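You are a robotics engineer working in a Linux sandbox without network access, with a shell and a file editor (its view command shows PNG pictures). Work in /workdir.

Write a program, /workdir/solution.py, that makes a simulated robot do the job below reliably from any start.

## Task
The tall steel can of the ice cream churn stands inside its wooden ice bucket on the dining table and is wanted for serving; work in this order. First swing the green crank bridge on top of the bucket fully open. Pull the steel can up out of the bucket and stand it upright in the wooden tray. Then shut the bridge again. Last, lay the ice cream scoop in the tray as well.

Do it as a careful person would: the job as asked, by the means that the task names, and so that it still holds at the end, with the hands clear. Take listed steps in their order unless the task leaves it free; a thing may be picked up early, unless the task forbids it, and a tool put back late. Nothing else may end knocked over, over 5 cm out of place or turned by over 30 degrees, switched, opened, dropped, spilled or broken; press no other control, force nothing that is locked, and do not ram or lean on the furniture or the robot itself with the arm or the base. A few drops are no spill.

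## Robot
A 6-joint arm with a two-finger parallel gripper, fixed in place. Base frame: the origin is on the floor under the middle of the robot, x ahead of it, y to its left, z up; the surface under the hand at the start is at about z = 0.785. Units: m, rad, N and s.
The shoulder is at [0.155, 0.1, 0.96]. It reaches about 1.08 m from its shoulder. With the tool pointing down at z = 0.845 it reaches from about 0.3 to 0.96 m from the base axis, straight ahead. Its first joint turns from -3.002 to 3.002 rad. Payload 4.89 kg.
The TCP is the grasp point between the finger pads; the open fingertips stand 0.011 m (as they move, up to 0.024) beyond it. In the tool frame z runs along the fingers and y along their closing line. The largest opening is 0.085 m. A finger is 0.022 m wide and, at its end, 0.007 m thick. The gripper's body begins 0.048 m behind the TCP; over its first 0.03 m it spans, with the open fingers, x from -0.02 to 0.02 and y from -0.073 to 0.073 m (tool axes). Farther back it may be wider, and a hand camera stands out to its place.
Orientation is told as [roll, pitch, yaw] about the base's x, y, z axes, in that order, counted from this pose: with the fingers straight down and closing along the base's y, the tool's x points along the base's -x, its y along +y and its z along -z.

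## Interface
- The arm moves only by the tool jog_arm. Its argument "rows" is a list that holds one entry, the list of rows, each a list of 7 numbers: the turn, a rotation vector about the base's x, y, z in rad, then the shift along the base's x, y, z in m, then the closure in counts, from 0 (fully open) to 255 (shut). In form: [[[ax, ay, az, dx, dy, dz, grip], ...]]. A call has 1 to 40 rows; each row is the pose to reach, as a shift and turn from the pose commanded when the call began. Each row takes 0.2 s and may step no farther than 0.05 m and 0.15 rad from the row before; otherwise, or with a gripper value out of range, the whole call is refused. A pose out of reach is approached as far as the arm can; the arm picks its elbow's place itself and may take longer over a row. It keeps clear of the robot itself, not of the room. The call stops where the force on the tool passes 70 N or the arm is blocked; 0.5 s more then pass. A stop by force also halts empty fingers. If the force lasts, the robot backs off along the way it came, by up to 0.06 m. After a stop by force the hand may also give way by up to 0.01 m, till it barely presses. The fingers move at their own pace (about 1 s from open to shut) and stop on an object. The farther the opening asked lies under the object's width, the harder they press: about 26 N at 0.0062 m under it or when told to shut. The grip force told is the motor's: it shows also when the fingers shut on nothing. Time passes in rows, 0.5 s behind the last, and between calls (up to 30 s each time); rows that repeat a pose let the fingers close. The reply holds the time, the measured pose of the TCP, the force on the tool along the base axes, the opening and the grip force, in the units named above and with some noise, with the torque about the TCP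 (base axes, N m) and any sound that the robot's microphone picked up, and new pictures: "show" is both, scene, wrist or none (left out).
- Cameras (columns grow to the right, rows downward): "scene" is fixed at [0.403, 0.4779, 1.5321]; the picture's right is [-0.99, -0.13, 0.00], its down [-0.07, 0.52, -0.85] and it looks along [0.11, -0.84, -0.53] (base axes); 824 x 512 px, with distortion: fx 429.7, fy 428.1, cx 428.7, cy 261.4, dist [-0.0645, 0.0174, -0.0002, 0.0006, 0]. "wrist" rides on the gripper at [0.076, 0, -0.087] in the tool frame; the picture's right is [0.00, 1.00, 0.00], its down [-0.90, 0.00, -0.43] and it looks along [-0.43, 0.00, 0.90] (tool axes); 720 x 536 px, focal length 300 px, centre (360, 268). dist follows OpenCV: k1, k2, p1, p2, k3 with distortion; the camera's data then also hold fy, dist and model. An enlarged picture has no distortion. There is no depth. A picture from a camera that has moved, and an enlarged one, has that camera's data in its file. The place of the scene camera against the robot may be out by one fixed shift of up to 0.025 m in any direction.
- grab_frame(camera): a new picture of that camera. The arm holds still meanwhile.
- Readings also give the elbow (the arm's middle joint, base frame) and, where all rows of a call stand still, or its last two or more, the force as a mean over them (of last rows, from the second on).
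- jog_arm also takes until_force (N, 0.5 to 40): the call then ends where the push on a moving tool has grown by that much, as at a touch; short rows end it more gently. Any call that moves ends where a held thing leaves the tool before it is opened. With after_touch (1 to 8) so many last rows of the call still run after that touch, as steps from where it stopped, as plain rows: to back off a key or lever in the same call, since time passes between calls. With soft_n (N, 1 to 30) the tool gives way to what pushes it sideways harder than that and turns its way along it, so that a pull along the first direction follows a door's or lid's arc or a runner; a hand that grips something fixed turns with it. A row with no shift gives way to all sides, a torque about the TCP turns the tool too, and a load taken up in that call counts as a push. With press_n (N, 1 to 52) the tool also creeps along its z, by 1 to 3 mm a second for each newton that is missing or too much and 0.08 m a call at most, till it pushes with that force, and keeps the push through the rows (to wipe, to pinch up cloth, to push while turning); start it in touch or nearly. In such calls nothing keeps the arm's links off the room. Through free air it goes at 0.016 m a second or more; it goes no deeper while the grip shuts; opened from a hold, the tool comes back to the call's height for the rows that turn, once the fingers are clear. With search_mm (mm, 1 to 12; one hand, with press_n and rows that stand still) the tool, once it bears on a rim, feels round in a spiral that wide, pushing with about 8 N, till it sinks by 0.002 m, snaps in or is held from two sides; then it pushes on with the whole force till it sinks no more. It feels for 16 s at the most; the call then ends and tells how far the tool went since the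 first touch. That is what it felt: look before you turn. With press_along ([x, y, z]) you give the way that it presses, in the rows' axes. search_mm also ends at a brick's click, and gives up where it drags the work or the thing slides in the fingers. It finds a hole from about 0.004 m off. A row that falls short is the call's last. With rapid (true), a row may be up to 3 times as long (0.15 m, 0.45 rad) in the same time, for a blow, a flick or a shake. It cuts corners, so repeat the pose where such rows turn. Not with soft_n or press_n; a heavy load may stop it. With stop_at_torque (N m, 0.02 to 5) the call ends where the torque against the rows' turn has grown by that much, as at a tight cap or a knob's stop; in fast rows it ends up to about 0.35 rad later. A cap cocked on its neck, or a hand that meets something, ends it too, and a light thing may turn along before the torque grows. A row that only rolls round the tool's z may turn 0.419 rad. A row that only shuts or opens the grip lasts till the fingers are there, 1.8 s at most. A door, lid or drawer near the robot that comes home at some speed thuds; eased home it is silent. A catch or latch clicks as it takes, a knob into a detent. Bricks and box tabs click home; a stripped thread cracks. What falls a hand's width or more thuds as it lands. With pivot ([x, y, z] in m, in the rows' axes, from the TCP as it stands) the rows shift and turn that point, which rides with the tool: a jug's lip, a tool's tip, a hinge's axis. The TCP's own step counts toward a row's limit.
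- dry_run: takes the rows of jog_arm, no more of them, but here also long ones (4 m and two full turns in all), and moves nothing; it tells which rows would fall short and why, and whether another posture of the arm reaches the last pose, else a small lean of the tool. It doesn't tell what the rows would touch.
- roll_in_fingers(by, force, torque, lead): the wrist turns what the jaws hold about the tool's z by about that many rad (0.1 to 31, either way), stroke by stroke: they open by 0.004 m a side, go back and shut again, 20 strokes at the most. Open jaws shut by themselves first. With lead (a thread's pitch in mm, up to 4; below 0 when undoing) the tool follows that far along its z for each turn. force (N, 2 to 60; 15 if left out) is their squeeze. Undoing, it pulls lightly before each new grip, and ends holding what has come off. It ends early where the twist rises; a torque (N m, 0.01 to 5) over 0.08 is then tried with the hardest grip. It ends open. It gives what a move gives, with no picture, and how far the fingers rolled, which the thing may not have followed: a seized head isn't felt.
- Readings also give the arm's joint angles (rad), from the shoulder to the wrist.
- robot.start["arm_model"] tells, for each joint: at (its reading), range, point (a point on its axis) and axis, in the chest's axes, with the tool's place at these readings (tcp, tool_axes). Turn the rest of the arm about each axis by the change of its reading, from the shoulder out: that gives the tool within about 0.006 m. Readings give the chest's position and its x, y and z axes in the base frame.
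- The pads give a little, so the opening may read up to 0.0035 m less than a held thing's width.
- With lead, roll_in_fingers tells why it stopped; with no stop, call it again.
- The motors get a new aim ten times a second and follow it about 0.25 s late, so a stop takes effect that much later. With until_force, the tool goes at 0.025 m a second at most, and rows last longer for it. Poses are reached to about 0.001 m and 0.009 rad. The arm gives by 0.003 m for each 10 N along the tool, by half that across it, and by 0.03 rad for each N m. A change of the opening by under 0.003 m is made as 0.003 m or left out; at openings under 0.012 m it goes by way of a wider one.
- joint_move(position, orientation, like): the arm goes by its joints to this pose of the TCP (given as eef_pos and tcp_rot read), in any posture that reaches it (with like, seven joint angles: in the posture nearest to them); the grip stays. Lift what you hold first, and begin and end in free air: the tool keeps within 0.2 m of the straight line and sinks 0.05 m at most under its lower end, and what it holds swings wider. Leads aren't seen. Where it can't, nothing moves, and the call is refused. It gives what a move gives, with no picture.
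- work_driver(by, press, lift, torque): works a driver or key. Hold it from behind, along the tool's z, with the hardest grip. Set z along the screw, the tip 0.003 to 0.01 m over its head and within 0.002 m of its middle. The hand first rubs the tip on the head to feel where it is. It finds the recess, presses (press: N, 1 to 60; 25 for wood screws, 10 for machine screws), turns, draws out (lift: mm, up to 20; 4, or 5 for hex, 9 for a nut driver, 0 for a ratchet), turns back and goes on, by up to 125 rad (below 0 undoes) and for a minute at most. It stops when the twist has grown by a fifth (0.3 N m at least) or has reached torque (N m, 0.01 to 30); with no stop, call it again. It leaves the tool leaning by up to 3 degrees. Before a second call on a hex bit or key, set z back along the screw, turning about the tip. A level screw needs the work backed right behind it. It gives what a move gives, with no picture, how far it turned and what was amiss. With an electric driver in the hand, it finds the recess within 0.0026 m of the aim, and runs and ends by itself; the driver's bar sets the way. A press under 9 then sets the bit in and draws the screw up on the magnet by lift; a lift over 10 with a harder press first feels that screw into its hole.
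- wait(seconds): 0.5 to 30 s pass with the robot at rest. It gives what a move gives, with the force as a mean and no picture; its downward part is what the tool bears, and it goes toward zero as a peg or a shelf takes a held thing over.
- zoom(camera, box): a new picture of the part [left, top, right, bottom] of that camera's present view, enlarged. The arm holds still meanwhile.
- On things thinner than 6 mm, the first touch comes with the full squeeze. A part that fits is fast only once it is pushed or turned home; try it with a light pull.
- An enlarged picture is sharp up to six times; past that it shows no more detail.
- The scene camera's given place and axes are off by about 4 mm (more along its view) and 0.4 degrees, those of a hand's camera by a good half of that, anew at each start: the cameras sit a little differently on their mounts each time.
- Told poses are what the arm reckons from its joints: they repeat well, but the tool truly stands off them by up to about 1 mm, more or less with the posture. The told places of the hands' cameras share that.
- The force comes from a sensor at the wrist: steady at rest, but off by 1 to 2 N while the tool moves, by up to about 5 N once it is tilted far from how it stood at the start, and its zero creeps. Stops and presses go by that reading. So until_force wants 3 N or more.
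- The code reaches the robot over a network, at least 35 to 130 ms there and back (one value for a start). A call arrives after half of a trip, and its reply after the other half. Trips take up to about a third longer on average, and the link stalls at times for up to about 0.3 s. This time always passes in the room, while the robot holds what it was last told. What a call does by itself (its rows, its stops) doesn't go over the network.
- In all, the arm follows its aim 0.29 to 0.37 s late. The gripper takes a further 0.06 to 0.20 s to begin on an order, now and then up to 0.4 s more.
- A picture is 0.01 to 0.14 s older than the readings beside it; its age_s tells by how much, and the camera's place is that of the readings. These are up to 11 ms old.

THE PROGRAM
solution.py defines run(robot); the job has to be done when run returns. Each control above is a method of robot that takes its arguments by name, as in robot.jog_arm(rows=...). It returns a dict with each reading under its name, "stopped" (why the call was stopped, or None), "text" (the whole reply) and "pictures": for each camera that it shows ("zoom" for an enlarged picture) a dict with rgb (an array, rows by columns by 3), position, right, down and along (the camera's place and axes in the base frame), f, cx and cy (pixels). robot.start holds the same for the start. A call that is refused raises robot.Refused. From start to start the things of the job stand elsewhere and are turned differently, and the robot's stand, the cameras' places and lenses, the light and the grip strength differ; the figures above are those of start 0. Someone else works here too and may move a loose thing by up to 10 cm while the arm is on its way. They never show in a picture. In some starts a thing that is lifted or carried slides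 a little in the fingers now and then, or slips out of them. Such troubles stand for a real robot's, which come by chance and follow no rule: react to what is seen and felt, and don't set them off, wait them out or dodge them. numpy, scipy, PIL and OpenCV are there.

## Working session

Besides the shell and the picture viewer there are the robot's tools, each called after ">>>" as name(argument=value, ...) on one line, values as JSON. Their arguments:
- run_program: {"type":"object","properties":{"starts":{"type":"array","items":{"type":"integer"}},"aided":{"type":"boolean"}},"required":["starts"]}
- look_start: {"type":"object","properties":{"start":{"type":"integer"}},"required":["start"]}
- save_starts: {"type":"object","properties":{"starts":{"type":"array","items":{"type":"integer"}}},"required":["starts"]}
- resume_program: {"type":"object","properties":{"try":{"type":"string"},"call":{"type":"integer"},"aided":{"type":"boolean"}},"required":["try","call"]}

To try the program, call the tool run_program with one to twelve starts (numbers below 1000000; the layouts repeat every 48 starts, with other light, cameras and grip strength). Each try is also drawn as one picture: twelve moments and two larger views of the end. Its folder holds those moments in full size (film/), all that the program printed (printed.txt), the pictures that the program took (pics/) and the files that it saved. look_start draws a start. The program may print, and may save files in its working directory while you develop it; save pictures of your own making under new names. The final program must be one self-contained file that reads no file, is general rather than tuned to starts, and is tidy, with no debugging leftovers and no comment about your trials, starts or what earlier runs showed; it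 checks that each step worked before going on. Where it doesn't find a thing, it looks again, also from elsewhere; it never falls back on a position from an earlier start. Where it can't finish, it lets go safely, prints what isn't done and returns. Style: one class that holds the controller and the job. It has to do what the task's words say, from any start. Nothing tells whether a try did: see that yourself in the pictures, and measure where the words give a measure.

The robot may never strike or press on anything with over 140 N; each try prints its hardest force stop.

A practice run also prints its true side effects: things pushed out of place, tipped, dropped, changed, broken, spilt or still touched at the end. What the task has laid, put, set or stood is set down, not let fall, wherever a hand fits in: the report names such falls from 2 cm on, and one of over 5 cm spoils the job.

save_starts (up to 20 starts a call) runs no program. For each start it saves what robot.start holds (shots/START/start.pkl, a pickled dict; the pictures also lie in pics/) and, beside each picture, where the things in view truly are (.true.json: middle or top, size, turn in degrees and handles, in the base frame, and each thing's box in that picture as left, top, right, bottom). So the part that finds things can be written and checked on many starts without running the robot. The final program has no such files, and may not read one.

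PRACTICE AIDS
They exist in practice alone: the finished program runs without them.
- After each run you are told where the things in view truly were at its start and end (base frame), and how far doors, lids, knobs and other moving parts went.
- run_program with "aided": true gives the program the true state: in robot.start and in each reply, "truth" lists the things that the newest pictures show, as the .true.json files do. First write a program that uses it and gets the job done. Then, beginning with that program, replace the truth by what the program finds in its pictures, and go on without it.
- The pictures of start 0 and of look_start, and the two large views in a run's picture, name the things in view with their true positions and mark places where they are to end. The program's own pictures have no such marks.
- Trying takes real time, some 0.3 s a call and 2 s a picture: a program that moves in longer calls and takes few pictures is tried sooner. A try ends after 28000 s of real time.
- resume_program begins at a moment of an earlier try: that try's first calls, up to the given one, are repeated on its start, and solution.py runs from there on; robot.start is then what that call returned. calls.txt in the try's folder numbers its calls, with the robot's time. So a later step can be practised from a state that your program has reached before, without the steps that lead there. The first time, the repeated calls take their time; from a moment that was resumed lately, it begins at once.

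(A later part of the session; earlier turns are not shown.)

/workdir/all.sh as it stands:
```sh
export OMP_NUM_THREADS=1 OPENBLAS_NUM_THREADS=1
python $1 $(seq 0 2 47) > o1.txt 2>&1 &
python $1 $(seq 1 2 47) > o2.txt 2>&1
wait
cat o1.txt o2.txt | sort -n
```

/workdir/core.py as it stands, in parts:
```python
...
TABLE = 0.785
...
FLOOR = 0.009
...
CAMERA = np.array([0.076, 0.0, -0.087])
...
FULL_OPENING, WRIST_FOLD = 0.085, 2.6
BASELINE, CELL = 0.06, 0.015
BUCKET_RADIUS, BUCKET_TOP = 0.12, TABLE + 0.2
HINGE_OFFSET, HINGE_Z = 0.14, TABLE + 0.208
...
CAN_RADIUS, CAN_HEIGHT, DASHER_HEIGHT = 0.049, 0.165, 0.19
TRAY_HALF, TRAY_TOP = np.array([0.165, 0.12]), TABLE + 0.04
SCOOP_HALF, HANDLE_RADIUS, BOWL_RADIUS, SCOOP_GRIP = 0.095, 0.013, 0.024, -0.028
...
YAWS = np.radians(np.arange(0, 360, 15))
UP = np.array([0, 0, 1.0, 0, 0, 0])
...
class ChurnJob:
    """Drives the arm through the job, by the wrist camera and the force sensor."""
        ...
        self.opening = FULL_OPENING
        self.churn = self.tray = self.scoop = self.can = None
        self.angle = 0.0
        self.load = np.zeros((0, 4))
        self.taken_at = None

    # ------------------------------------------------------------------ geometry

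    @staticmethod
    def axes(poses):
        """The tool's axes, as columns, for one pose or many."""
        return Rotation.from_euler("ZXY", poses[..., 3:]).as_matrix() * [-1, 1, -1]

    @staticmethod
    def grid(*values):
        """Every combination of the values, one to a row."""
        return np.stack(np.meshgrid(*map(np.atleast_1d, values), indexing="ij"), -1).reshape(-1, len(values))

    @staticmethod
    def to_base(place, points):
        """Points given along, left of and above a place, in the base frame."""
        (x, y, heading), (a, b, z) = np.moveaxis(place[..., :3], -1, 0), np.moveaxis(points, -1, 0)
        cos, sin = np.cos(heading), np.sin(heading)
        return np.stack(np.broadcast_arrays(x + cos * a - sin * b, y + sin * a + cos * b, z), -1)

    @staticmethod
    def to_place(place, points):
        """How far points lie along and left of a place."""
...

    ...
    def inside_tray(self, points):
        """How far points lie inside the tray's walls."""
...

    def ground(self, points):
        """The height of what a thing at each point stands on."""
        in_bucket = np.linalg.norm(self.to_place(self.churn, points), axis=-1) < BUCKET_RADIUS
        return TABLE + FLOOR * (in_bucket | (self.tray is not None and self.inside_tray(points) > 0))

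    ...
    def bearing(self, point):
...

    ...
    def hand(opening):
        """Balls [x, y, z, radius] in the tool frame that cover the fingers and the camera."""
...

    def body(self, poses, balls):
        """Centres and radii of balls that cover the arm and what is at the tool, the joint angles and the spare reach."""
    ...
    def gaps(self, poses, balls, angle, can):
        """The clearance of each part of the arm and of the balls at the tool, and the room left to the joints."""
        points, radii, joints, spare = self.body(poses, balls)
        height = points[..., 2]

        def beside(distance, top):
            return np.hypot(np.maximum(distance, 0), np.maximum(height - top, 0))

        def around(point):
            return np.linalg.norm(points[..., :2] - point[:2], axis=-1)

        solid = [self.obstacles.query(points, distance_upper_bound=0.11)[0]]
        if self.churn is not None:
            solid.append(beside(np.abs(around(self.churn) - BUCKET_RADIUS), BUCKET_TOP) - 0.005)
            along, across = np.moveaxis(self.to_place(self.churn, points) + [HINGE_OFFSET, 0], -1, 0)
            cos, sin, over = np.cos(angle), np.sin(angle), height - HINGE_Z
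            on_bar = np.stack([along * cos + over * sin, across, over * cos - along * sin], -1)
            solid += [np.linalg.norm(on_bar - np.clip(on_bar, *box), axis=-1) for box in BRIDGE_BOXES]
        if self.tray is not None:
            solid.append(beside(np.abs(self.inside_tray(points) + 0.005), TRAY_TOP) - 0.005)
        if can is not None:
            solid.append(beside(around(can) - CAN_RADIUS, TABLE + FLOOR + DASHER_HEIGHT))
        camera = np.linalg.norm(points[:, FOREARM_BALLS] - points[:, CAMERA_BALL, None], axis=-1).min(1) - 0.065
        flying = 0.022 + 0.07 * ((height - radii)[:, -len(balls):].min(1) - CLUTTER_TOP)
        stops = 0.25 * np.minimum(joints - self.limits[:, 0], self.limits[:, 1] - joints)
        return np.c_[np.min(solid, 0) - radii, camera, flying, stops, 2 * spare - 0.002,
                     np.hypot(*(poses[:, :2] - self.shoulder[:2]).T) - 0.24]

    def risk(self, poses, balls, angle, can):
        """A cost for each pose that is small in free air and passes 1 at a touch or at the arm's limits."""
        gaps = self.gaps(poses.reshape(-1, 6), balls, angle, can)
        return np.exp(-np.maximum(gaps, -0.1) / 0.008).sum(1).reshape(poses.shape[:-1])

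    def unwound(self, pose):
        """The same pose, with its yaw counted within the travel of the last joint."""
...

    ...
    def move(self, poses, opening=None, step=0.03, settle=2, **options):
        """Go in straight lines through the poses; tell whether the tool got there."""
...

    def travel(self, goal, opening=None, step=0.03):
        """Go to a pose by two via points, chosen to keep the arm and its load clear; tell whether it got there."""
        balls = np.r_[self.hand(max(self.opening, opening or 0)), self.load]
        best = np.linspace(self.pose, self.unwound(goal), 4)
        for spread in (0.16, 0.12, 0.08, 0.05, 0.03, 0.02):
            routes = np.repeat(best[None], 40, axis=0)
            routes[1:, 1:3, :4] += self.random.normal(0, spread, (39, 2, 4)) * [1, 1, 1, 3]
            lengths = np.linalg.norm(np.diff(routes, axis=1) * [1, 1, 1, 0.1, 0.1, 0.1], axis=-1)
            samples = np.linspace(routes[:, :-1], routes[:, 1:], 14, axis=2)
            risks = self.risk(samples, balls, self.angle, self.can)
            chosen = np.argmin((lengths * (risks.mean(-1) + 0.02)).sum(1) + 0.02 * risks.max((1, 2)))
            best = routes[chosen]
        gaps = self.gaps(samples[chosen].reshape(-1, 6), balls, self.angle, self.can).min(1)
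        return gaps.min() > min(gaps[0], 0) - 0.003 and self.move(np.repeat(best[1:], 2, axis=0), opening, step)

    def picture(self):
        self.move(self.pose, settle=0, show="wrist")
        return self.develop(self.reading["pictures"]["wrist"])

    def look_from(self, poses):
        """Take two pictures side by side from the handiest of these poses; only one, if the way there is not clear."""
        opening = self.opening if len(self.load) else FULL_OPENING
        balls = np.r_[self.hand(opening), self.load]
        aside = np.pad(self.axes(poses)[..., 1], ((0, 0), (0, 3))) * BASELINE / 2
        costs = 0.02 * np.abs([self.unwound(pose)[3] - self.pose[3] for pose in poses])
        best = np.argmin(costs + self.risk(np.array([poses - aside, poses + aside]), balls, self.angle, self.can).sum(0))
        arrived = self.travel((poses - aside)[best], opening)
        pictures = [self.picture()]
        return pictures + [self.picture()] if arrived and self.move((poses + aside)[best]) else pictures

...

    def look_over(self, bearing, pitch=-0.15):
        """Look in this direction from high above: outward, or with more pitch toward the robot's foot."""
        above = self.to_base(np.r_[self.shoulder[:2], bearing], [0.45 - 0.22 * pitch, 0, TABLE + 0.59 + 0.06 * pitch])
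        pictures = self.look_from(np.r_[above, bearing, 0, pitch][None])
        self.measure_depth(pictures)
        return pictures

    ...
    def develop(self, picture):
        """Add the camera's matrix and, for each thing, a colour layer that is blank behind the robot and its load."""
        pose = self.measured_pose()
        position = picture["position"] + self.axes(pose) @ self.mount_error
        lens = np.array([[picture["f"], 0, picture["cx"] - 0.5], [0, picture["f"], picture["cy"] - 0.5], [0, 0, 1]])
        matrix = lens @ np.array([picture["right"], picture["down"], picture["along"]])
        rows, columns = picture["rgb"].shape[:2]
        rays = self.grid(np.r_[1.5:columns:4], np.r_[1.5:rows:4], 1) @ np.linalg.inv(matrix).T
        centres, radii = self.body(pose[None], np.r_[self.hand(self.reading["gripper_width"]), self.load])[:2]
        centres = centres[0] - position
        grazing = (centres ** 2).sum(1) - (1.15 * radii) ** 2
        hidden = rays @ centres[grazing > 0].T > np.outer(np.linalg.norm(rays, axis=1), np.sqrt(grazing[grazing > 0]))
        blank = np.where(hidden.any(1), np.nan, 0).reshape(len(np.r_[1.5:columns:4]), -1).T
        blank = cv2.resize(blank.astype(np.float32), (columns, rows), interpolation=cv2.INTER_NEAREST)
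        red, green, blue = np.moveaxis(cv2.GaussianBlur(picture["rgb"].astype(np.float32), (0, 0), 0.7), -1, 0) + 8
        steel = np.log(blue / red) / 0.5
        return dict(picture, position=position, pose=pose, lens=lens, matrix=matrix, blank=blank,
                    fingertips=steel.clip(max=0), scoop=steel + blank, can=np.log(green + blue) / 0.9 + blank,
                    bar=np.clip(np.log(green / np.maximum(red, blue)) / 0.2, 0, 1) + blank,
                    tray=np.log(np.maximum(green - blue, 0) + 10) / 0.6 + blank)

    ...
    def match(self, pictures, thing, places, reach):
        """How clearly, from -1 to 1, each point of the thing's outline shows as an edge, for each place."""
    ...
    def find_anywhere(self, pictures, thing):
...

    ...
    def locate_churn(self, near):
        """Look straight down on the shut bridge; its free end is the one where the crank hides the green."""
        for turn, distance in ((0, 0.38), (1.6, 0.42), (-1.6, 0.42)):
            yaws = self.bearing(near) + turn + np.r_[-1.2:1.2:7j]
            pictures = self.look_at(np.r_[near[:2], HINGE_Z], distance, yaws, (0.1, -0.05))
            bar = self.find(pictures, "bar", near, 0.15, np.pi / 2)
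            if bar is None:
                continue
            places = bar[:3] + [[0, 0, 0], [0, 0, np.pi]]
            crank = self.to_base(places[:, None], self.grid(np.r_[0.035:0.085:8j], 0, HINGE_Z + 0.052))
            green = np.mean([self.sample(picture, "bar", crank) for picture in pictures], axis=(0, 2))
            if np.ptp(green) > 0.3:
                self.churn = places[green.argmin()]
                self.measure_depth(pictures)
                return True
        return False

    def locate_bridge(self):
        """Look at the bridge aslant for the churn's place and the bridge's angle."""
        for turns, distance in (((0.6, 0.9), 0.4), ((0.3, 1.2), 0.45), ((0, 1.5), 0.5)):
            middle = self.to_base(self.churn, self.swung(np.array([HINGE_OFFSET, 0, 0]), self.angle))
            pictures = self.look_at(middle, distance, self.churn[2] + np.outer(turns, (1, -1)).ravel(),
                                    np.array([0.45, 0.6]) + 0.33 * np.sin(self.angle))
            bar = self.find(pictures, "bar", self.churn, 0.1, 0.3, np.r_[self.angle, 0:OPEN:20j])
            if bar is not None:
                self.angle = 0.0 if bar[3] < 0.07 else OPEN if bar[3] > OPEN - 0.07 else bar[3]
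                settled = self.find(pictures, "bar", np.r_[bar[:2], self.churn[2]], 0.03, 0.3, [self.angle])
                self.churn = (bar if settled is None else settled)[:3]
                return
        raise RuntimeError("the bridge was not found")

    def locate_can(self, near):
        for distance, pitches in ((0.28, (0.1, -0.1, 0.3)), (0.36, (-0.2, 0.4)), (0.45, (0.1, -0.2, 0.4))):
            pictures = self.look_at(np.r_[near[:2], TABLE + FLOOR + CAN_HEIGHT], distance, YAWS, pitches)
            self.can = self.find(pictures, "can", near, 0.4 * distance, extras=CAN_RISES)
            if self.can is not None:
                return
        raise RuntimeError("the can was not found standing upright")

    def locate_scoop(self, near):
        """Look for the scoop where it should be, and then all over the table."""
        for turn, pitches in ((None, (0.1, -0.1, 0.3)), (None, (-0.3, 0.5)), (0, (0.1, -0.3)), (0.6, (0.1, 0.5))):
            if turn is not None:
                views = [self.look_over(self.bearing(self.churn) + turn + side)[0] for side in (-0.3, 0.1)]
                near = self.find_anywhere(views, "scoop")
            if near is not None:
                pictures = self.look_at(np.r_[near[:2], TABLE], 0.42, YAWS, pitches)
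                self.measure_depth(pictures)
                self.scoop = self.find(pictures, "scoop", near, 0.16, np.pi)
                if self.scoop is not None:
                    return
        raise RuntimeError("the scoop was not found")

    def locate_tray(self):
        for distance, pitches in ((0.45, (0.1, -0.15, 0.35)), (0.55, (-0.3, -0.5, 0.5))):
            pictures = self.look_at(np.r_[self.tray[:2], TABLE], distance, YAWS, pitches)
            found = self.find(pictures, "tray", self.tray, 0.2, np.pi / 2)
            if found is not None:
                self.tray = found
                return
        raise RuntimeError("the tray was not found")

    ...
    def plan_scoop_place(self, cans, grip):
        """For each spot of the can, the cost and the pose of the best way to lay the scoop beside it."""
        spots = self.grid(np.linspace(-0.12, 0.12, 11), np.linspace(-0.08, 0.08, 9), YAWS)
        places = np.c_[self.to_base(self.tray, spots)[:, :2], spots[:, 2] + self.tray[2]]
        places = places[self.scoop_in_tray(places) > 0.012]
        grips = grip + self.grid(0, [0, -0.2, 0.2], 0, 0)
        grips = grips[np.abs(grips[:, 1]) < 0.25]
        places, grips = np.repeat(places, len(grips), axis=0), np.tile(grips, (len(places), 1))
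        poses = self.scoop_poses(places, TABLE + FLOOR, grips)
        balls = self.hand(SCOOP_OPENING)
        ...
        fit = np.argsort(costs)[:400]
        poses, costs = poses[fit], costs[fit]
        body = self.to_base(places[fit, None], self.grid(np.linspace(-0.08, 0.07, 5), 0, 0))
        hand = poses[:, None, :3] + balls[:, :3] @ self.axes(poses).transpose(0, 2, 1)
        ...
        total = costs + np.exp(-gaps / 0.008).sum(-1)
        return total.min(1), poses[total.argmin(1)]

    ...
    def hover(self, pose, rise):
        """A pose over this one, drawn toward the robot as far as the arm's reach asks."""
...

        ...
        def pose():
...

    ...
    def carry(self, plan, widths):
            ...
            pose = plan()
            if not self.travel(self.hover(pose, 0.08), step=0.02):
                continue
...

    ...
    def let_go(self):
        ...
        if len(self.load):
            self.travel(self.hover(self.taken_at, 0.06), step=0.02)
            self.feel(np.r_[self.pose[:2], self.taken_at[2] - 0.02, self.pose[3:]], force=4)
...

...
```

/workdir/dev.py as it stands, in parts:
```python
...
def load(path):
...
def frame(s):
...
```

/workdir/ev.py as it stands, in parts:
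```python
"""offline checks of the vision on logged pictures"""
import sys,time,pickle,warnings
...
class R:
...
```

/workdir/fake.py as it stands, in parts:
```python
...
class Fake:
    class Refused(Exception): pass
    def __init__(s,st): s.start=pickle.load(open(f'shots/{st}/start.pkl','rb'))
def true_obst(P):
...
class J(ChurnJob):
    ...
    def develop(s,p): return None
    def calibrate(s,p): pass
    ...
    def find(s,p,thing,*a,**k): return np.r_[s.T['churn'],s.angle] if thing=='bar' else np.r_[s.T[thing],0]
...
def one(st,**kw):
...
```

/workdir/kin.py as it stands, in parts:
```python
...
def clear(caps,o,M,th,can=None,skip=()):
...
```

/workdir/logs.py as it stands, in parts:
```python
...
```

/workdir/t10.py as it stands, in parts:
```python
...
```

```bash
cd /workdir && cat > t14.py <<'E'
from fake import *
import fake
class K(J):
    def travel(s,goal,opening=None,**k):
        a=s.pose; ok=super().travel(goal,opening,**k)
        if not ok:
            b=np.r_[s.hand(max(s.opening,opening or 0)),s.load]; goal=s.unwound(goal)
            print('from',a,'to',goal)
            for p in np.linspace(a,goal,9):
                g=s.gaps(p[None],b,s.angle,s.can)[0]; print('   ',[(int(i)-(len(g) if i>=len(g)-10 else 0),round(float(g[i]),3)) for i in np.argsort(g)[:4]],file=sys.stderr)
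            print(a,goal,file=sys.stderr)
        return ok
    def feel(s,poses,force=5):
        if force==4:
            g=s.gaps((poses+0.012*UP)[None],s.hand(0.046),s.angle,s.can)[0]; print('place',poses,[(int(i),round(float(g[i]),3)) for i in np.argsort(g)[:4]],file=sys.stderr)
        return super().feel(poses,force)
fake.J=K
for st in (11,40,41): one(st)
E
python t14.py
cat > t13.py <<'E'
from ev import *
st=82
r=R(st); r.start=pickle.load(open(f'shots/{st}/start.pkl','rb')); j=ChurnJob(r); p=j.develop(r.start['pictures']['wrist'])
o,M=dev.frame(st); t=np.r_[o[:2],np.arctan2(M[1,1],M[1,0]),0]
print(j.find([p],'bar',t,0.05,0.3),j.quality,t)
print(j.find_anywhere([p],'bar'),j.quality)
print(j.find([p],'bar',j.pose,0.8,np.pi/2),j.quality)
j.calibrate([p]);p=j.develop(r.start['pictures']['wrist'])
print(j.find([p],'bar',j.pose,0.8,np.pi/2),j.quality)
for reach in (0.015,0.008,0.005,0.002): print(reach,np.nanmean(j.match([p],'bar',t[None],reach)[0]))
E
python t13.py
```

```text
11 7s rows 571 can@[ 0.258 -0.145] pitch 30; scoop@[ 0.408 -0.24 ] 195 flip 0 rp [14. 30.] pickroll 14 along -0.004; NOWAY travel/look_from/look_at | chair=0.008(feel/feel/carry/serve_scoop) arm=-0.029(feel/feel/carry/serve_scoop) hand=0.007(travel/travel/travel/carry) hand2=-0.012(feel/feel/swing_bridge/shut_bridge)
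40 6s rows 564 can@[ 0.392 -0.145] pitch 40; NOWAY travel/look_from/look_at; scoop@[ 0.289 -0.219] 135 flip 0 rp [-14.  15.] pickroll -14 along -0.010 | arm=0.008(feel/feel/take_scoop/serve_scoop) hand2=-0.012(feel/feel/swing_bridge/shut_bridge)
41 5s rows 554 can@[ 0.392 -0.146] pitch 40; NOWAY travel/look_from/look_at; scoop@[ 0.264 -0.2  ] 105 flip 1 rp [  4. -15.] pickroll -7 along -0.047 | arm=0.011(feel/feel/take_can/serve_can) hand2=-0.012(feel/feel/swing_bridge/shut_bridge)
[0.549 0.338 2.35  0.   ] (1.0, np.float32(0.8817083), array([0.549, 0.338, 2.35 , 0.   ])) [0.552 0.339 2.356 0.   ]
[ 0.548  0.339 -0.793  0.   ] (1.0, np.float32(0.8824333), array([ 0.548,  0.339, -0.793,  0.   ]))
[0.549 0.338 2.348 0.   ] (1.0, np.float32(0.88271314), array([0.549, 0.338, 2.348, 0.   ]))
None (0.0, 0, array([0.466, 0.351, 1.413, 0.   ]))
0.015 nan
0.008 nan
0.005 nan
0.002 nanplace [ 0.541 -0.652  0.945  0.524  0.     0.524] [(48, 0.02), (19, 0.031), (18, 0.036), (20, 0.043)]
place [ 0.605 -0.866  0.816  2.618  0.244  0.524] [(27, -0.028), (25, -0.021), (26, -0.013), (28, -0.012)]
    [(5, 0.016), (4, 0.016), (-9, 0.016), (-2, 0.022)]
    [(-2, -0.04), (-6, -0.009), (5, -0.008), (4, 0.002)]
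    [(-2, -0.193), (-6, -0.009), (4, 0.0), (5, 0.002)]
    [(-2, -0.341), (-6, -0.009), (4, 0.01), (5, 0.011)]
    [(-2, -0.396), (-6, -0.009), (-9, 0.023), (5, 0.028)]
    [(-2, -0.341), (-6, -0.009), (-9, 0.024), (35, 0.027)]
    [(-2, -0.208), (-6, -0.009), (-9, 0.026), (35, 0.044)]
    [(-2, -0.07), (-6, -0.009), (-9, 0.028), (5, 0.055)]
    [(-2, 0.008), (-9, 0.029), (-3, 0.035), (-6, 0.047)]
[ 0.605 -0.866  0.918 -3.665  0.244  0.524] [ 0.596 -0.739  1.092  1.833  0.     0.3  ]
place [0.915 0.469 0.944 2.88  0.    0.698] [(48, 0.02), (18, 0.029), (19, 0.034), (17, 0.041)]
    [(-2, 0.026), (-9, 0.026), (40, 0.041), (18, 0.043)]
    [(-2, -0.162), (-6, -0.009), (-9, 0.027), (40, 0.051)]
    [(-2, -0.362), (-6, -0.009), (-9, 0.028), (-10, 0.044)]
    [(-2, -0.459), (-6, -0.009), (-9, 0.028), (16, 0.04)]
    [(-2, -0.426), (-6, -0.009), (16, -0.006), (15, 0.01)]
    [(-2, -0.296), (17, -0.033), (16, -0.02), (-6, -0.009)]
    [(-2, -0.136), (18, -0.033), (17, -0.02), (-6, -0.009)]
    [(-2, -0.031), (-6, -0.009), (19, -0.004), (18, 0.005)]
    [(-2, -0.015), (-6, -0.009), (-3, 0.005), (-9, 0.032)]
[0.915 0.468 1.046 2.88  0.    0.698] [ 0.831  0.49   1.128 -2.618  0.     0.3  ]
place [ 0.922  0.383  0.815  3.142 -0.244  0.262] [(48, 0.01), (8, 0.034), (42, 0.037), (44, 0.037)]
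place [0.914 0.469 0.944 2.88  0.    0.698] [(48, 0.02), (18, 0.028), (19, 0.033), (17, 0.04)]
    [(-9, 0.026), (-2, 0.027), (40, 0.041), (18, 0.043)]
    [(-2, -0.161), (-6, -0.009), (-9, 0.027), (40, 0.051)]
    [(-2, -0.361), (-6, -0.009), (-9, 0.028), (-10, 0.044)]
    [(-2, -0.457), (-6, -0.009), (-9, 0.028), (16, 0.039)]
    [(-2, -0.425), (-6, -0.009), (16, -0.007), (15, 0.008)]
    [(-2, -0.294), (17, -0.034), (16, -0.021), (-6, -0.009)]
    [(-2, -0.135), (18, -0.034), (17, -0.021), (-6, -0.009)]
    [(-2, -0.03), (-6, -0.009), (19, -0.005), (18, 0.004)]
    [(-2, -0.013), (-6, -0.009), (-3, 0.005), (-9, 0.032)]
[0.914 0.468 1.046 2.88  0.    0.698] [ 0.83   0.49   1.128 -2.618  0.     0.3  ]
place [ 0.92   0.36   0.811  5.76   0.078 -0.262] [(48, 0.01), (42, 0.029), (39, 0.036), (43, 0.038)]
/workdir/t13.py:10: RuntimeWarning: Mean of empty slice
  for reach in (0.015,0.008,0.005,0.002): print(reach,np.nanmean(j.match([p],'bar',t[None],reach)[0]))
```

```bash
cd /workdir && cat > ed.py <<'E'
s=open('core.py').read()
def rep(a,b):
    global s
    assert s.count(a)>=1,a
    s=s.replace(a,b)
def section(start,end,new):
    global s
    a=s.index(start); b=s.index(end,a); s=s[:a]+new+s[b:]
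def save(): open('core.py','w').write(s)
E
python - <<'E'
from ed import *
rep('np.r_[self.hand(self.reading["gripper_width"]), self.load])[:2]','np.r_[self.hand(self.reading["gripper_width"])[:-2], self.load])[:2]')
rep('''        gaps = self.gaps(poses.reshape(-1, 6), balls, angle, can)
        return np.exp(-np.maximum(gaps, -0.1) / 0.008).sum(1).reshape(poses.shape[:-1])
''','''        return self.dread(self.gaps(poses.reshape(-1, 6), balls, angle, can)).reshape(poses.shape[:-1])

    @staticmethod
    def dread(gaps):
        depths = -gaps / 0.008
        return (np.exp(depths.clip(max=3)) * (depths.clip(min=3) - 2)).sum(-1)
''')
section("    def travel(self","    def picture(self",'''    def route(self, goal, opening):
        """A way to the pose by two via points that keeps the arm and its load clear, or None."""
        balls = np.r_[self.hand(max(self.opening, opening)), self.load]
        best = np.linspace(self.pose, self.unwound(goal), 4)
        for spread in (0.2, 0.16, 0.12, 0.1, 0.08, 0.06, 0.04, 0.03, 0.02):
            routes = np.repeat(best[None], 40, axis=0)
            routes[1:, 1:3] += self.random.normal(0, spread, (39, 2, 6)) * [1, 1, 1, 3, 0, not len(self.load)]
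            lengths = np.linalg.norm(np.diff(routes, axis=1) * [1, 1, 1, 0.1, 0.2, 0.2], axis=-1)
            samples = np.linspace(routes[:, :-1], routes[:, 1:], 14, axis=2)
            risks = self.risk(samples, balls, self.angle, self.can)
            chosen = np.argmin((lengths * (risks.mean(-1) + 0.04)).sum(1) + 0.02 * risks.max((1, 2)))
            best = routes[chosen]
        gaps = self.gaps(samples[chosen].reshape(-1, 6), balls, self.angle, self.can).min(1)
        return np.repeat(best[1:], 2, axis=0) if gaps.min() > min(gaps[0], 0) - 0.003 else None

    def travel(self, goals, opening, step=0.03):
        """Go to the first of these poses that has a clear way; tell whether the tool got there."""
        for goal in np.atleast_2d(goals):
            route = self.route(goal, opening)
            if route is not None:
                return self.move(route, opening, step)
        return False

''')
section("    def look_from(self","    def look_over(self",'''    def look_from(self, poses, costs=0):
        """Take two pictures side by side from the handiest of these poses; only one, if the way there is not clear."""
        opening = self.opening if len(self.load) else FULL_OPENING
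        aside = np.pad(self.axes(poses)[..., 1], ((0, 0), (0, 3))) * BASELINE / 2
        costs = costs + 0.03 * np.abs([self.unwound(pose)[3] - self.pose[3] for pose in poses])
        costs += self.risk(poses + [[[-1]], [[1]]] * aside, np.r_[self.hand(opening), self.load], self.angle, self.can).sum(0)
        arrived = self.travel((poses - aside)[np.argsort(costs)[:6]], opening)
        pictures = [self.picture()]
        if arrived and self.move(self.pose + np.r_[self.axes(self.pose)[:, 1] * BASELINE, 0, 0, 0]):
            pictures.append(self.picture())
        return pictures

    def look_at(self, target, distance, pitch, yaws=YAWS):
        """Look at a point with about this pitch, so that it shows clear of the fingers."""
        poses = self.grid(0.0, 0.0, 0.0, yaws, 0.0, pitch + np.r_[-0.3:0.6:7j])
        poses[:, :3] = target - self.axes(poses) @ (CAMERA + distance * np.array([-0.11, 0, 0.994]))
        return self.look_from(poses, 2 * (poses[:, 5] - pitch) ** 2)

''')
rep('''        for turn, distance in ((0, 0.38), (1.6, 0.42), (-1.6, 0.42)):
            yaws = self.bearing(near) + turn + np.r_[-1.2:1.2:7j]
            pictures = self.look_at(np.r_[near[:2], HINGE_Z], distance, yaws, (0.1, -0.05))
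''','''        for distance, pitch in ((0.36, 0.1), (0.42, 0.0), (0.32, 0.2)):
            pictures = self.look_at(np.r_[near[:2], HINGE_Z], distance, pitch)
''')
rep('''self.look_at(middle, distance, self.churn[2] + np.outer(turns, (1, -1)).ravel(),
                                    np.array([0.45, 0.6]) + 0.33 * np.sin(self.angle))''','''self.look_at(middle, distance, 0.5 + 0.3 * np.sin(self.angle),
                                    self.churn[2] + np.outer(turns, (1, -1)).ravel())''')
rep("for distance, pitches in ((0.28, (0.1, -0.1, 0.3)), (0.36, (-0.2, 0.4)), (0.45, (0.1, -0.2, 0.4))):","for distance, pitch in ((0.28, 0.1), (0.36, 0.4), (0.46, 0.1)):")
rep("distance, YAWS, pitches)","distance, pitch)")
rep("for turn, pitches in ((None, (0.1, -0.1, 0.3)), (None, (-0.3, 0.5)), (0, (0.1, -0.3)), (0.6, (0.1, 0.5))):","for turn, pitch in ((None, 0.1), (None, 0.45), (0, 0.1), (0.6, -0.2)):")
rep("0.42, YAWS, pitches)","0.42, pitch)")
rep("for distance, pitches in ((0.45, (0.1, -0.15, 0.35)), (0.55, (-0.3, -0.5, 0.5))):","for distance, pitch in ((0.45, 0.1), (0.55, -0.2), (0.55, 0.4)):")
rep("self.travel(self.hover(pose, 0.08), step=0.02)","self.travel(self.hover(pose, 0.08), 0.0, step=0.02)")
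rep("self.travel(self.hover(self.taken_at, 0.06), step=0.02)","self.travel(self.hover(self.taken_at, 0.06), 0.0, step=0.02)")
section("        body = self.to_base(places[fit, None]","        return total.min(1), poses[total.argmin(1)]",'''        points, radii = self.body(poses, balls)[:2]
        points = np.concatenate([points, self.to_base(places[fit, None], self.grid(np.r_[-0.08:0.07:5j], 0, 0))], axis=1)
        gaps = self.over_can(points, cans[:, None, None]) - np.r_[radii, np.full(5, BOWL_RADIUS)]
        total = costs + self.dread(gaps)
''')
rep("            solid.append(beside(around(can) - CAN_RADIUS, TABLE + FLOOR + DASHER_HEIGHT))\n","            solid.append(self.over_can(points, can))\n")
section("        height = points[..., 2]\n\n        def beside","        solid = [","        height = points[..., 2]\n")
rep("solid.append(beside(np.abs(around(self.churn) - BUCKET_RADIUS), BUCKET_TOP) - 0.005)","radial = np.linalg.norm(self.to_place(self.churn, points), axis=-1)\n            solid.append(self.beside(np.abs(radial - BUCKET_RADIUS), height - BUCKET_TOP) - 0.005)")
rep("beside(np.abs(self.inside_tray(points) + 0.005), TRAY_TOP)","self.beside(np.abs(self.inside_tray(points) + 0.005), height - TRAY_TOP)")
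rep('''    def ground(self, points):''','''    @staticmethod
    def beside(outside, above):
        """The distance to an upright solid, for points so far outside its wall and above its top."""
        return np.hypot(np.maximum(outside, 0), np.maximum(above, 0))

    def from_can(self, points, can):
        radial = np.linalg.norm(points[..., :2] - can[..., :2], axis=-1)
        return self.beside(radial - CAN_RADIUS, points[..., 2] - TABLE - FLOOR - DASHER_HEIGHT)

    def ground(self, points):''')
rep("over_can","from_can")
save()
E
python t10.py | cut -c1-110 | tail -2; time bash all.sh fake.py
```

```text
82 [1.425 2.329 0.676] q 0.97 | bar   4.4   2.5  -0.5 vis 1.00 q 0.88 300.2
[0.719 0.294 1.198] [0.    0.078 1.473] [2.048 1.86  3.132]
0 9s rows 595 can@[ 0.427 -0.18 ] pitch 15; scoop@[ 0.288 -0.2  ] 300 flip 0 rp [0. 0.] pickroll 0 along -0.028 | 
1 9s rows 526 can@[ 0.425 -0.182] pitch 15; scoop@[ 0.288 -0.2  ] 300 flip 0 rp [0. 0.] pickroll 0 along -0.028 | 
2 9s rows 621 can@[ 0.393 -0.143] pitch 15; scoop@[ 0.31 -0.24] 330 flip 1 rp [-11.  15.] pickroll 0 along -0.032 | 
3 8s rows 524 can@[ 0.425 -0.146] pitch 15; scoop@[ 0.287 -0.201] 300 flip 0 rp [11.  0.] pickroll 0 along -0.016 | 
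4 9s rows 558 can@[ 0.425 -0.146] pitch 15; scoop@[ 0.288 -0.2  ] 315 flip 0 rp [0. 0.] pickroll 0 along -0.028 | 
5 8s rows 637 can@[ 0.393 -0.143] pitch 15; scoop@[ 0.264 -0.2  ] 255 flip 1 rp [ -4. -15.] pickroll 7 along -0.023 | 
6 8s rows 614 can@[ 0.393 -0.143] pitch 15; scoop@[ 0.31 -0.24] 330 flip 1 rp [-11.  15.] pickroll 0 along -0.032 | 
7 8s rows 502 can@[ 0.425 -0.146] pitch 15; scoop@[ 0.288 -0.2  ] 300 flip 1 rp [0. 0.] pickroll 0 along -0.028 | 
8 8s rows 510 can@[ 0.425 -0.182] pitch 15; scoop@[ 0.288 -0.2  ] 300 flip 1 rp [0. 0.] pickroll 0 along -0.028 | 
9 9s rows 609 can@[ 0.427 -0.18 ] pitch 15; scoop@[ 0.288 -0.2  ] 300 flip 0 rp [0. 0.] pickroll 0 along -0.028 | 
10 10s rows 541 can@[ 0.425 -0.146] pitch 15; scoop@[ 0.288 -0.2  ] 315 flip 0 rp [0. 0.] pickroll 0 along -0.028 | 
11 8s rows 565 can@[ 0.358 -0.146] pitch 30; scoop@[ 0.312 -0.26 ] 180 flip 1 rp [-14. -30.] pickroll -14 along -0.004 | chair=0.013(feel/carry/serve_scoop) arm=0.007(feel/carry/serve_can) hand=0.011(travel/travel/look_at)
12 8s rows 715 can@[ 0.392 -0.146] pitch 15; scoop@[ 0.286 -0.22 ] 135 flip 1 rp [ 11. -15.] pickroll 0 along -0.012 | 
13 8s rows 532 can@[ 0.425 -0.146] pitch 15; scoop@[ 0.288 -0.2  ] 315 flip 0 rp [0. 0.] pickroll 0 along -0.028 | 
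14 9s rows 544 can@[ 0.425 -0.146] pitch 15; scoop@[ 0.288 -0.2  ] 315 flip 0 rp [0. 0.] pickroll 0 along -0.028 | 
15 10s rows 501 can@[ 0.425 -0.144] pitch 0; scoop@[ 0.288 -0.2  ] 75 flip 0 rp [ 0. 15.] pickroll 0 along -0.024 | 
16 9s rows 544 can@[ 0.425 -0.146] pitch 15; scoop@[ 0.312 -0.24 ] 345 flip 1 rp [ 0. 15.] pickroll 0 along -0.032 | 
17 9s rows 529 can@[ 0.425 -0.146] pitch 15; scoop@[ 0.287 -0.201] 255 flip 0 rp [11. 15.] pickroll 0 along -0.024 | 
18 9s rows 546 can@[ 0.425 -0.144] pitch 0; scoop@[ 0.312 -0.24 ] 345 flip 1 rp [-4. 15.] pickroll 7 along -0.033 | 
19 8s rows 557 can@[ 0.425 -0.146] pitch 15; scoop@[ 0.288 -0.2  ] 300 flip 0 rp [7. 0.] pickroll 7 along -0.028 | 
20 9s rows 604 can@[ 0.393 -0.143] pitch 15; scoop@[ 0.287 -0.201] 315 flip 0 rp [11.  0.] pickroll 0 along -0.028 | 
21 9s rows 570 can@[ 0.393 -0.143] pitch 15; scoop@[ 0.264 -0.2  ] 90 flip 0 rp [ 0. 15.] pickroll 0 along -0.024 | 
22 10s rows 540 can@[ 0.425 -0.146] pitch 15; scoop@[ 0.288 -0.2  ] 300 flip 0 rp [0. 0.] pickroll 0 along -0.028 | 
23 8s rows 694 can@[ 0.392 -0.146] pitch 15; scoop@[ 0.264 -0.2  ] 255 flip 1 rp [ -7. -15.] pickroll -7 along -0.023 | 
24 9s rows 509 can@[ 0.425 -0.146] pitch 15; scoop@[ 0.288 -0.2  ] 255 flip 0 rp [14. 15.] pickroll 14 along -0.010 | 
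25 9s rows 530 can@[ 0.425 -0.146] pitch 15; scoop@[ 0.288 -0.2  ] 300 flip 0 rp [4. 0.] pickroll -7 along -0.028 | 
26 10s rows 517 can@[ 0.425 -0.219] pitch 15; scoop@[ 0.288 -0.18 ] 225 flip 0 rp [ 0. 30.] pickroll 0 along -0.020 | 
27 10s rows 542 can@[ 0.425 -0.144] pitch 0; scoop@[ 0.336 -0.24 ] 345 flip 1 rp [ 0. 15.] pickroll 0 along -0.032 | 
28 9s rows 536 can@[ 0.425 -0.182] pitch 15; scoop@[ 0.288 -0.2  ] 300 flip 0 rp [0. 0.] pickroll 0 along -0.028 | 
29 9s rows 511 can@[ 0.425 -0.146] pitch 15; scoop@[ 0.288 -0.2  ] 315 flip 0 rp [0. 0.] pickroll 0 along -0.028 | 
30 10s rows 524 can@[ 0.425 -0.146] pitch 15; scoop@[ 0.312 -0.24 ] 345 flip 1 rp [ 0. 15.] pickroll 0 along -0.032 | 
31 8s rows 521 can@[ 0.425 -0.144] pitch 0; scoop@[ 0.337 -0.24 ] 345 flip 1 rp [-3. 15.] pickroll -14 along -0.034 | 
32 9s rows 519 can@[ 0.425 -0.146] pitch 15; scoop@[ 0.288 -0.18 ] 315 flip 0 rp [7. 0.] pickroll 7 along -0.016 | 
33 10s rows 606 can@[ 0.427 -0.18 ] pitch 15; scoop@[ 0.288 -0.2  ] 300 flip 0 rp [0. 0.] pickroll 0 along -0.028 | 
34 9s rows 538 can@[ 0.325 -0.145] pitch 30; scoop@[ 0.313 -0.26 ] 0 flip 0 rp [ -4. -15.] pickroll 7 along -0.045 | 
35 8s rows 729 can@[ 0.392 -0.146] pitch 15; scoop@[ 0.288 -0.22 ] 135 flip 1 rp [ 14. -15.] pickroll 14 along -0.010 | 
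36 9s rows 590 can@[ 0.427 -0.18 ] pitch 15; scoop@[ 0.288 -0.2  ] 300 flip 0 rp [3. 0.] pickroll 14 along -0.028 | 
37 9s rows 619 can@[ 0.427 -0.18 ] pitch 15; scoop@[ 0.288 -0.2  ] 300 flip 1 rp [0. 0.] pickroll 0 along -0.028 | 
38 10s rows 590 can@[ 0.427 -0.18 ] pitch 15; scoop@[ 0.287 -0.201] 255 flip 0 rp [11. 15.] pickroll 0 along -0.024 | 
39 8s rows 559 can@[ 0.425 -0.182] pitch 15; scoop@[ 0.288 -0.2  ] 60 flip 0 rp [-3.  0.] pickroll -14 along -0.016 | arm=0.013(feel/take_scoop/serve_scoop)
40 8s rows 601 can@[ 0.392 -0.145] pitch 40; scoop@[ 0.289 -0.219] 135 flip 0 rp [-14.  15.] pickroll -14 along -0.010 | arm=0.008(feel/take_scoop/serve_scoop) hand2=0.006(feel/take_can/serve_can)
41 7s rows 552 can@[ 0.392 -0.146] pitch 40; scoop@[ 0.264 -0.2  ] 105 flip 1 rp [  4. -15.] pickroll -7 along -0.047 | arm=0.011(feel/take_can/serve_can) hand2=0.006(feel/take_can/serve_can)
42 8s rows 567 can@[ 0.425 -0.144] pitch 0; scoop@[ 0.288 -0.2  ] 255 flip 1 rp [ -4. -15.] pickroll 7 along -0.023 | 
43 8s rows 531 can@[ 0.425 -0.144] pitch 0; scoop@[ 0.288 -0.2  ] 255 flip 1 rp [ -7. -15.] pickroll -7 along -0.023 | 
44 9s rows 527 can@[ 0.425 -0.144] pitch 0; scoop@[ 0.312 -0.24 ] 345 flip 1 rp [-7. 15.] pickroll -7 along -0.033 | 
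45 10s rows 524 can@[ 0.425 -0.182] pitch 15; scoop@[ 0.288 -0.2  ] 300 flip 0 rp [0. 0.] pickroll 0 along -0.028 | 
46 9s rows 609 can@[ 0.393 -0.143] pitch 15; scoop@[ 0.31 -0.24] 330 flip 1 rp [-11.  15.] pickroll 0 along -0.032 | 
47 9s rows 524 can@[ 0.425 -0.146] pitch 15; scoop@[ 0.288 -0.2  ] 300 flip 0 rp [4. 0.] pickroll -7 along -0.028 | 
real	3m36.996s
user	7m2.828s
sys	0m0.298s
```

```bash
cd /workdir && cat > tail_log.py <<'E'


import pickle, sys
np.set_printoptions(precision=3, suppress=True, linewidth=200)
NAMES = dict(bar='churn bridge', can='churn can', tray='wooden tray', scoop='ice cream scoop')


def callers(n=3, skip=2):
    f, out = sys._getframe(skip), []
    while f and len(out) < n:
        if f.f_code.co_name not in ('look_from', 'look', 'find_anywhere', '<listcomp>', 'travel', 'move', 'picture'): out.append(f.f_code.co_name)
        f = f.f_back
    return out


class Logged(ChurnJob):
    def __init__(s, robot):
        super().__init__(robot); s.T = {}; s.log = []; s.seen = {}; s.keep(robot.start); s.lines = []
    def say(s, *a, loud=False):
        line = '%5.0f ' % s.reading['time_s'] + ' '.join(map(str, a)); s.lines.append(line)
        open('trace.txt', 'w').write('\n'.join(s.lines) + '\n')
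        if loud: print(line)
    def keep(s, r):
        for t in r.get('truth', []):
            if t['name'] != 'wooden tray' or 'top' in t: s.T[t['name']] = t
    def tr(s, n):
        t = s.T.get(NAMES[n])
        if t is None: return None
        if n == 'bar':
            h = np.arctan2(t['axis'][0], -t['axis'][1])
            return np.r_[t['pivot'][0] + 0.14 * np.cos(h), t['pivot'][1] + 0.14 * np.sin(h), h, np.radians(t['now'])]
        return np.r_[t.get('centre', t.get('top'))[:2], np.radians(t['yaw']), 0]
    def picture(s):
        p = super().picture(); s.keep(s.reading); who = callers()
        s.log.append(dict(who=who, pos=s.reading['pictures']['wrist']['position'], pose=s.pose, opening=s.opening, width=s.reading['gripper_width'], load=s.load, T=dict(s.T), time=s.reading['time_s'],
                          churn=s.churn, angle=s.angle, can=s.can, tray=s.tray, scoop=s.scoop, mount=s.mount_error,
                          reading={k: v for k, v in s.reading.items() if k not in ('pictures', 'truth')}))
        pickle.dump(s.log, open('log.pkl', 'wb'))
        for n in NAMES:
            v = s.tr(n)
            if v is not None:
                if n in s.seen and np.hypot(*(v - s.seen[n])[:2]) > 0.004:
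                    s.say('moved', n, (v - s.seen[n])[:3], who[:2], 'tilt', s.T[NAMES[n]].get('tilt'), loud=not len(s.load) and not s.just_released)
                s.seen[n] = v
        s.just_released = False
        return p
    just_released = False
    def release(s, *a):
        s.say('release width', s.reading['gripper_width'], 'z', s.pose[2], s.reading['contact_force']); s.just_released = True
        return super().release(*a)
    def find(s, pictures, thing, *a, **k):
        got = super().find(pictures, thing, *a, **k); vis, q, best = s.quality
        true = s.tr(thing) if thing in NAMES else None
        who = callers(2); text = ''; bad = got is None
        if true is not None:
            period = np.pi if thing == 'tray' or who[0] in ('survey', 'locate_churn') and thing == 'bar' else 2 * np.pi
            d = s.to_place(true, best) * 1000; a = np.degrees((best[2] - true[2] + period / 2) % period - period / 2) * (thing != 'can')
            text = 'err %.1f %.1f %.1f extra %.3f' % (*d, a, best[3] - true[3]); bad |= np.hypot(*d) > (12 if who[0] == 'survey' else 6) or abs(a) > 4
        s.say('find', thing, who, 'NONE' if got is None else best, text, 'vis %.2f q %.2f' % (vis, q), loud=bad)
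        return got
    def measure_depth(s, pictures):
        super().measure_depth(pictures); np.save('cloud.npy', s.obstacles.data)
    def route(s, goal, opening):
        r = super().route(goal, opening)
        if r is None: s.say('no route', callers(2), goal, loud=True)
        return r
    def holds(s, a, b):
        ok = super().holds(a, b); s.say('holds', ok, callers(1), s.reading['gripper_width'], s.reading['grasp_force'], s.reading['contact_force'], loud=not ok)
        return ok
    def move(s, poses, *a, **k):
        ok = super().move(poses, *a, **k)
        if not ok:
            who = callers(); err = s.pose[:3] - np.atleast_2d(poses)[-1][:3]
            usual = who[0] == 'feel' and k['until_force'] in (4, 9) and abs(err[2] - 0.012) < 0.006
            s.say('stop', who, 'err', err, s.reading['contact_force'], s.reading['gripper_width'], (s.reading['stopped'] or s.reading['text'])[:110], loud=not usual)
        return ok


def run(robot):
    j = Logged(robot); j.run(); print('time', j.reading['time_s'], 'mount', j.mount_error * 1000)
E
cat core.py tail_log.py > solution.py; python -c "import solution"; wc -l core.py
```

```text
827 core.py
```

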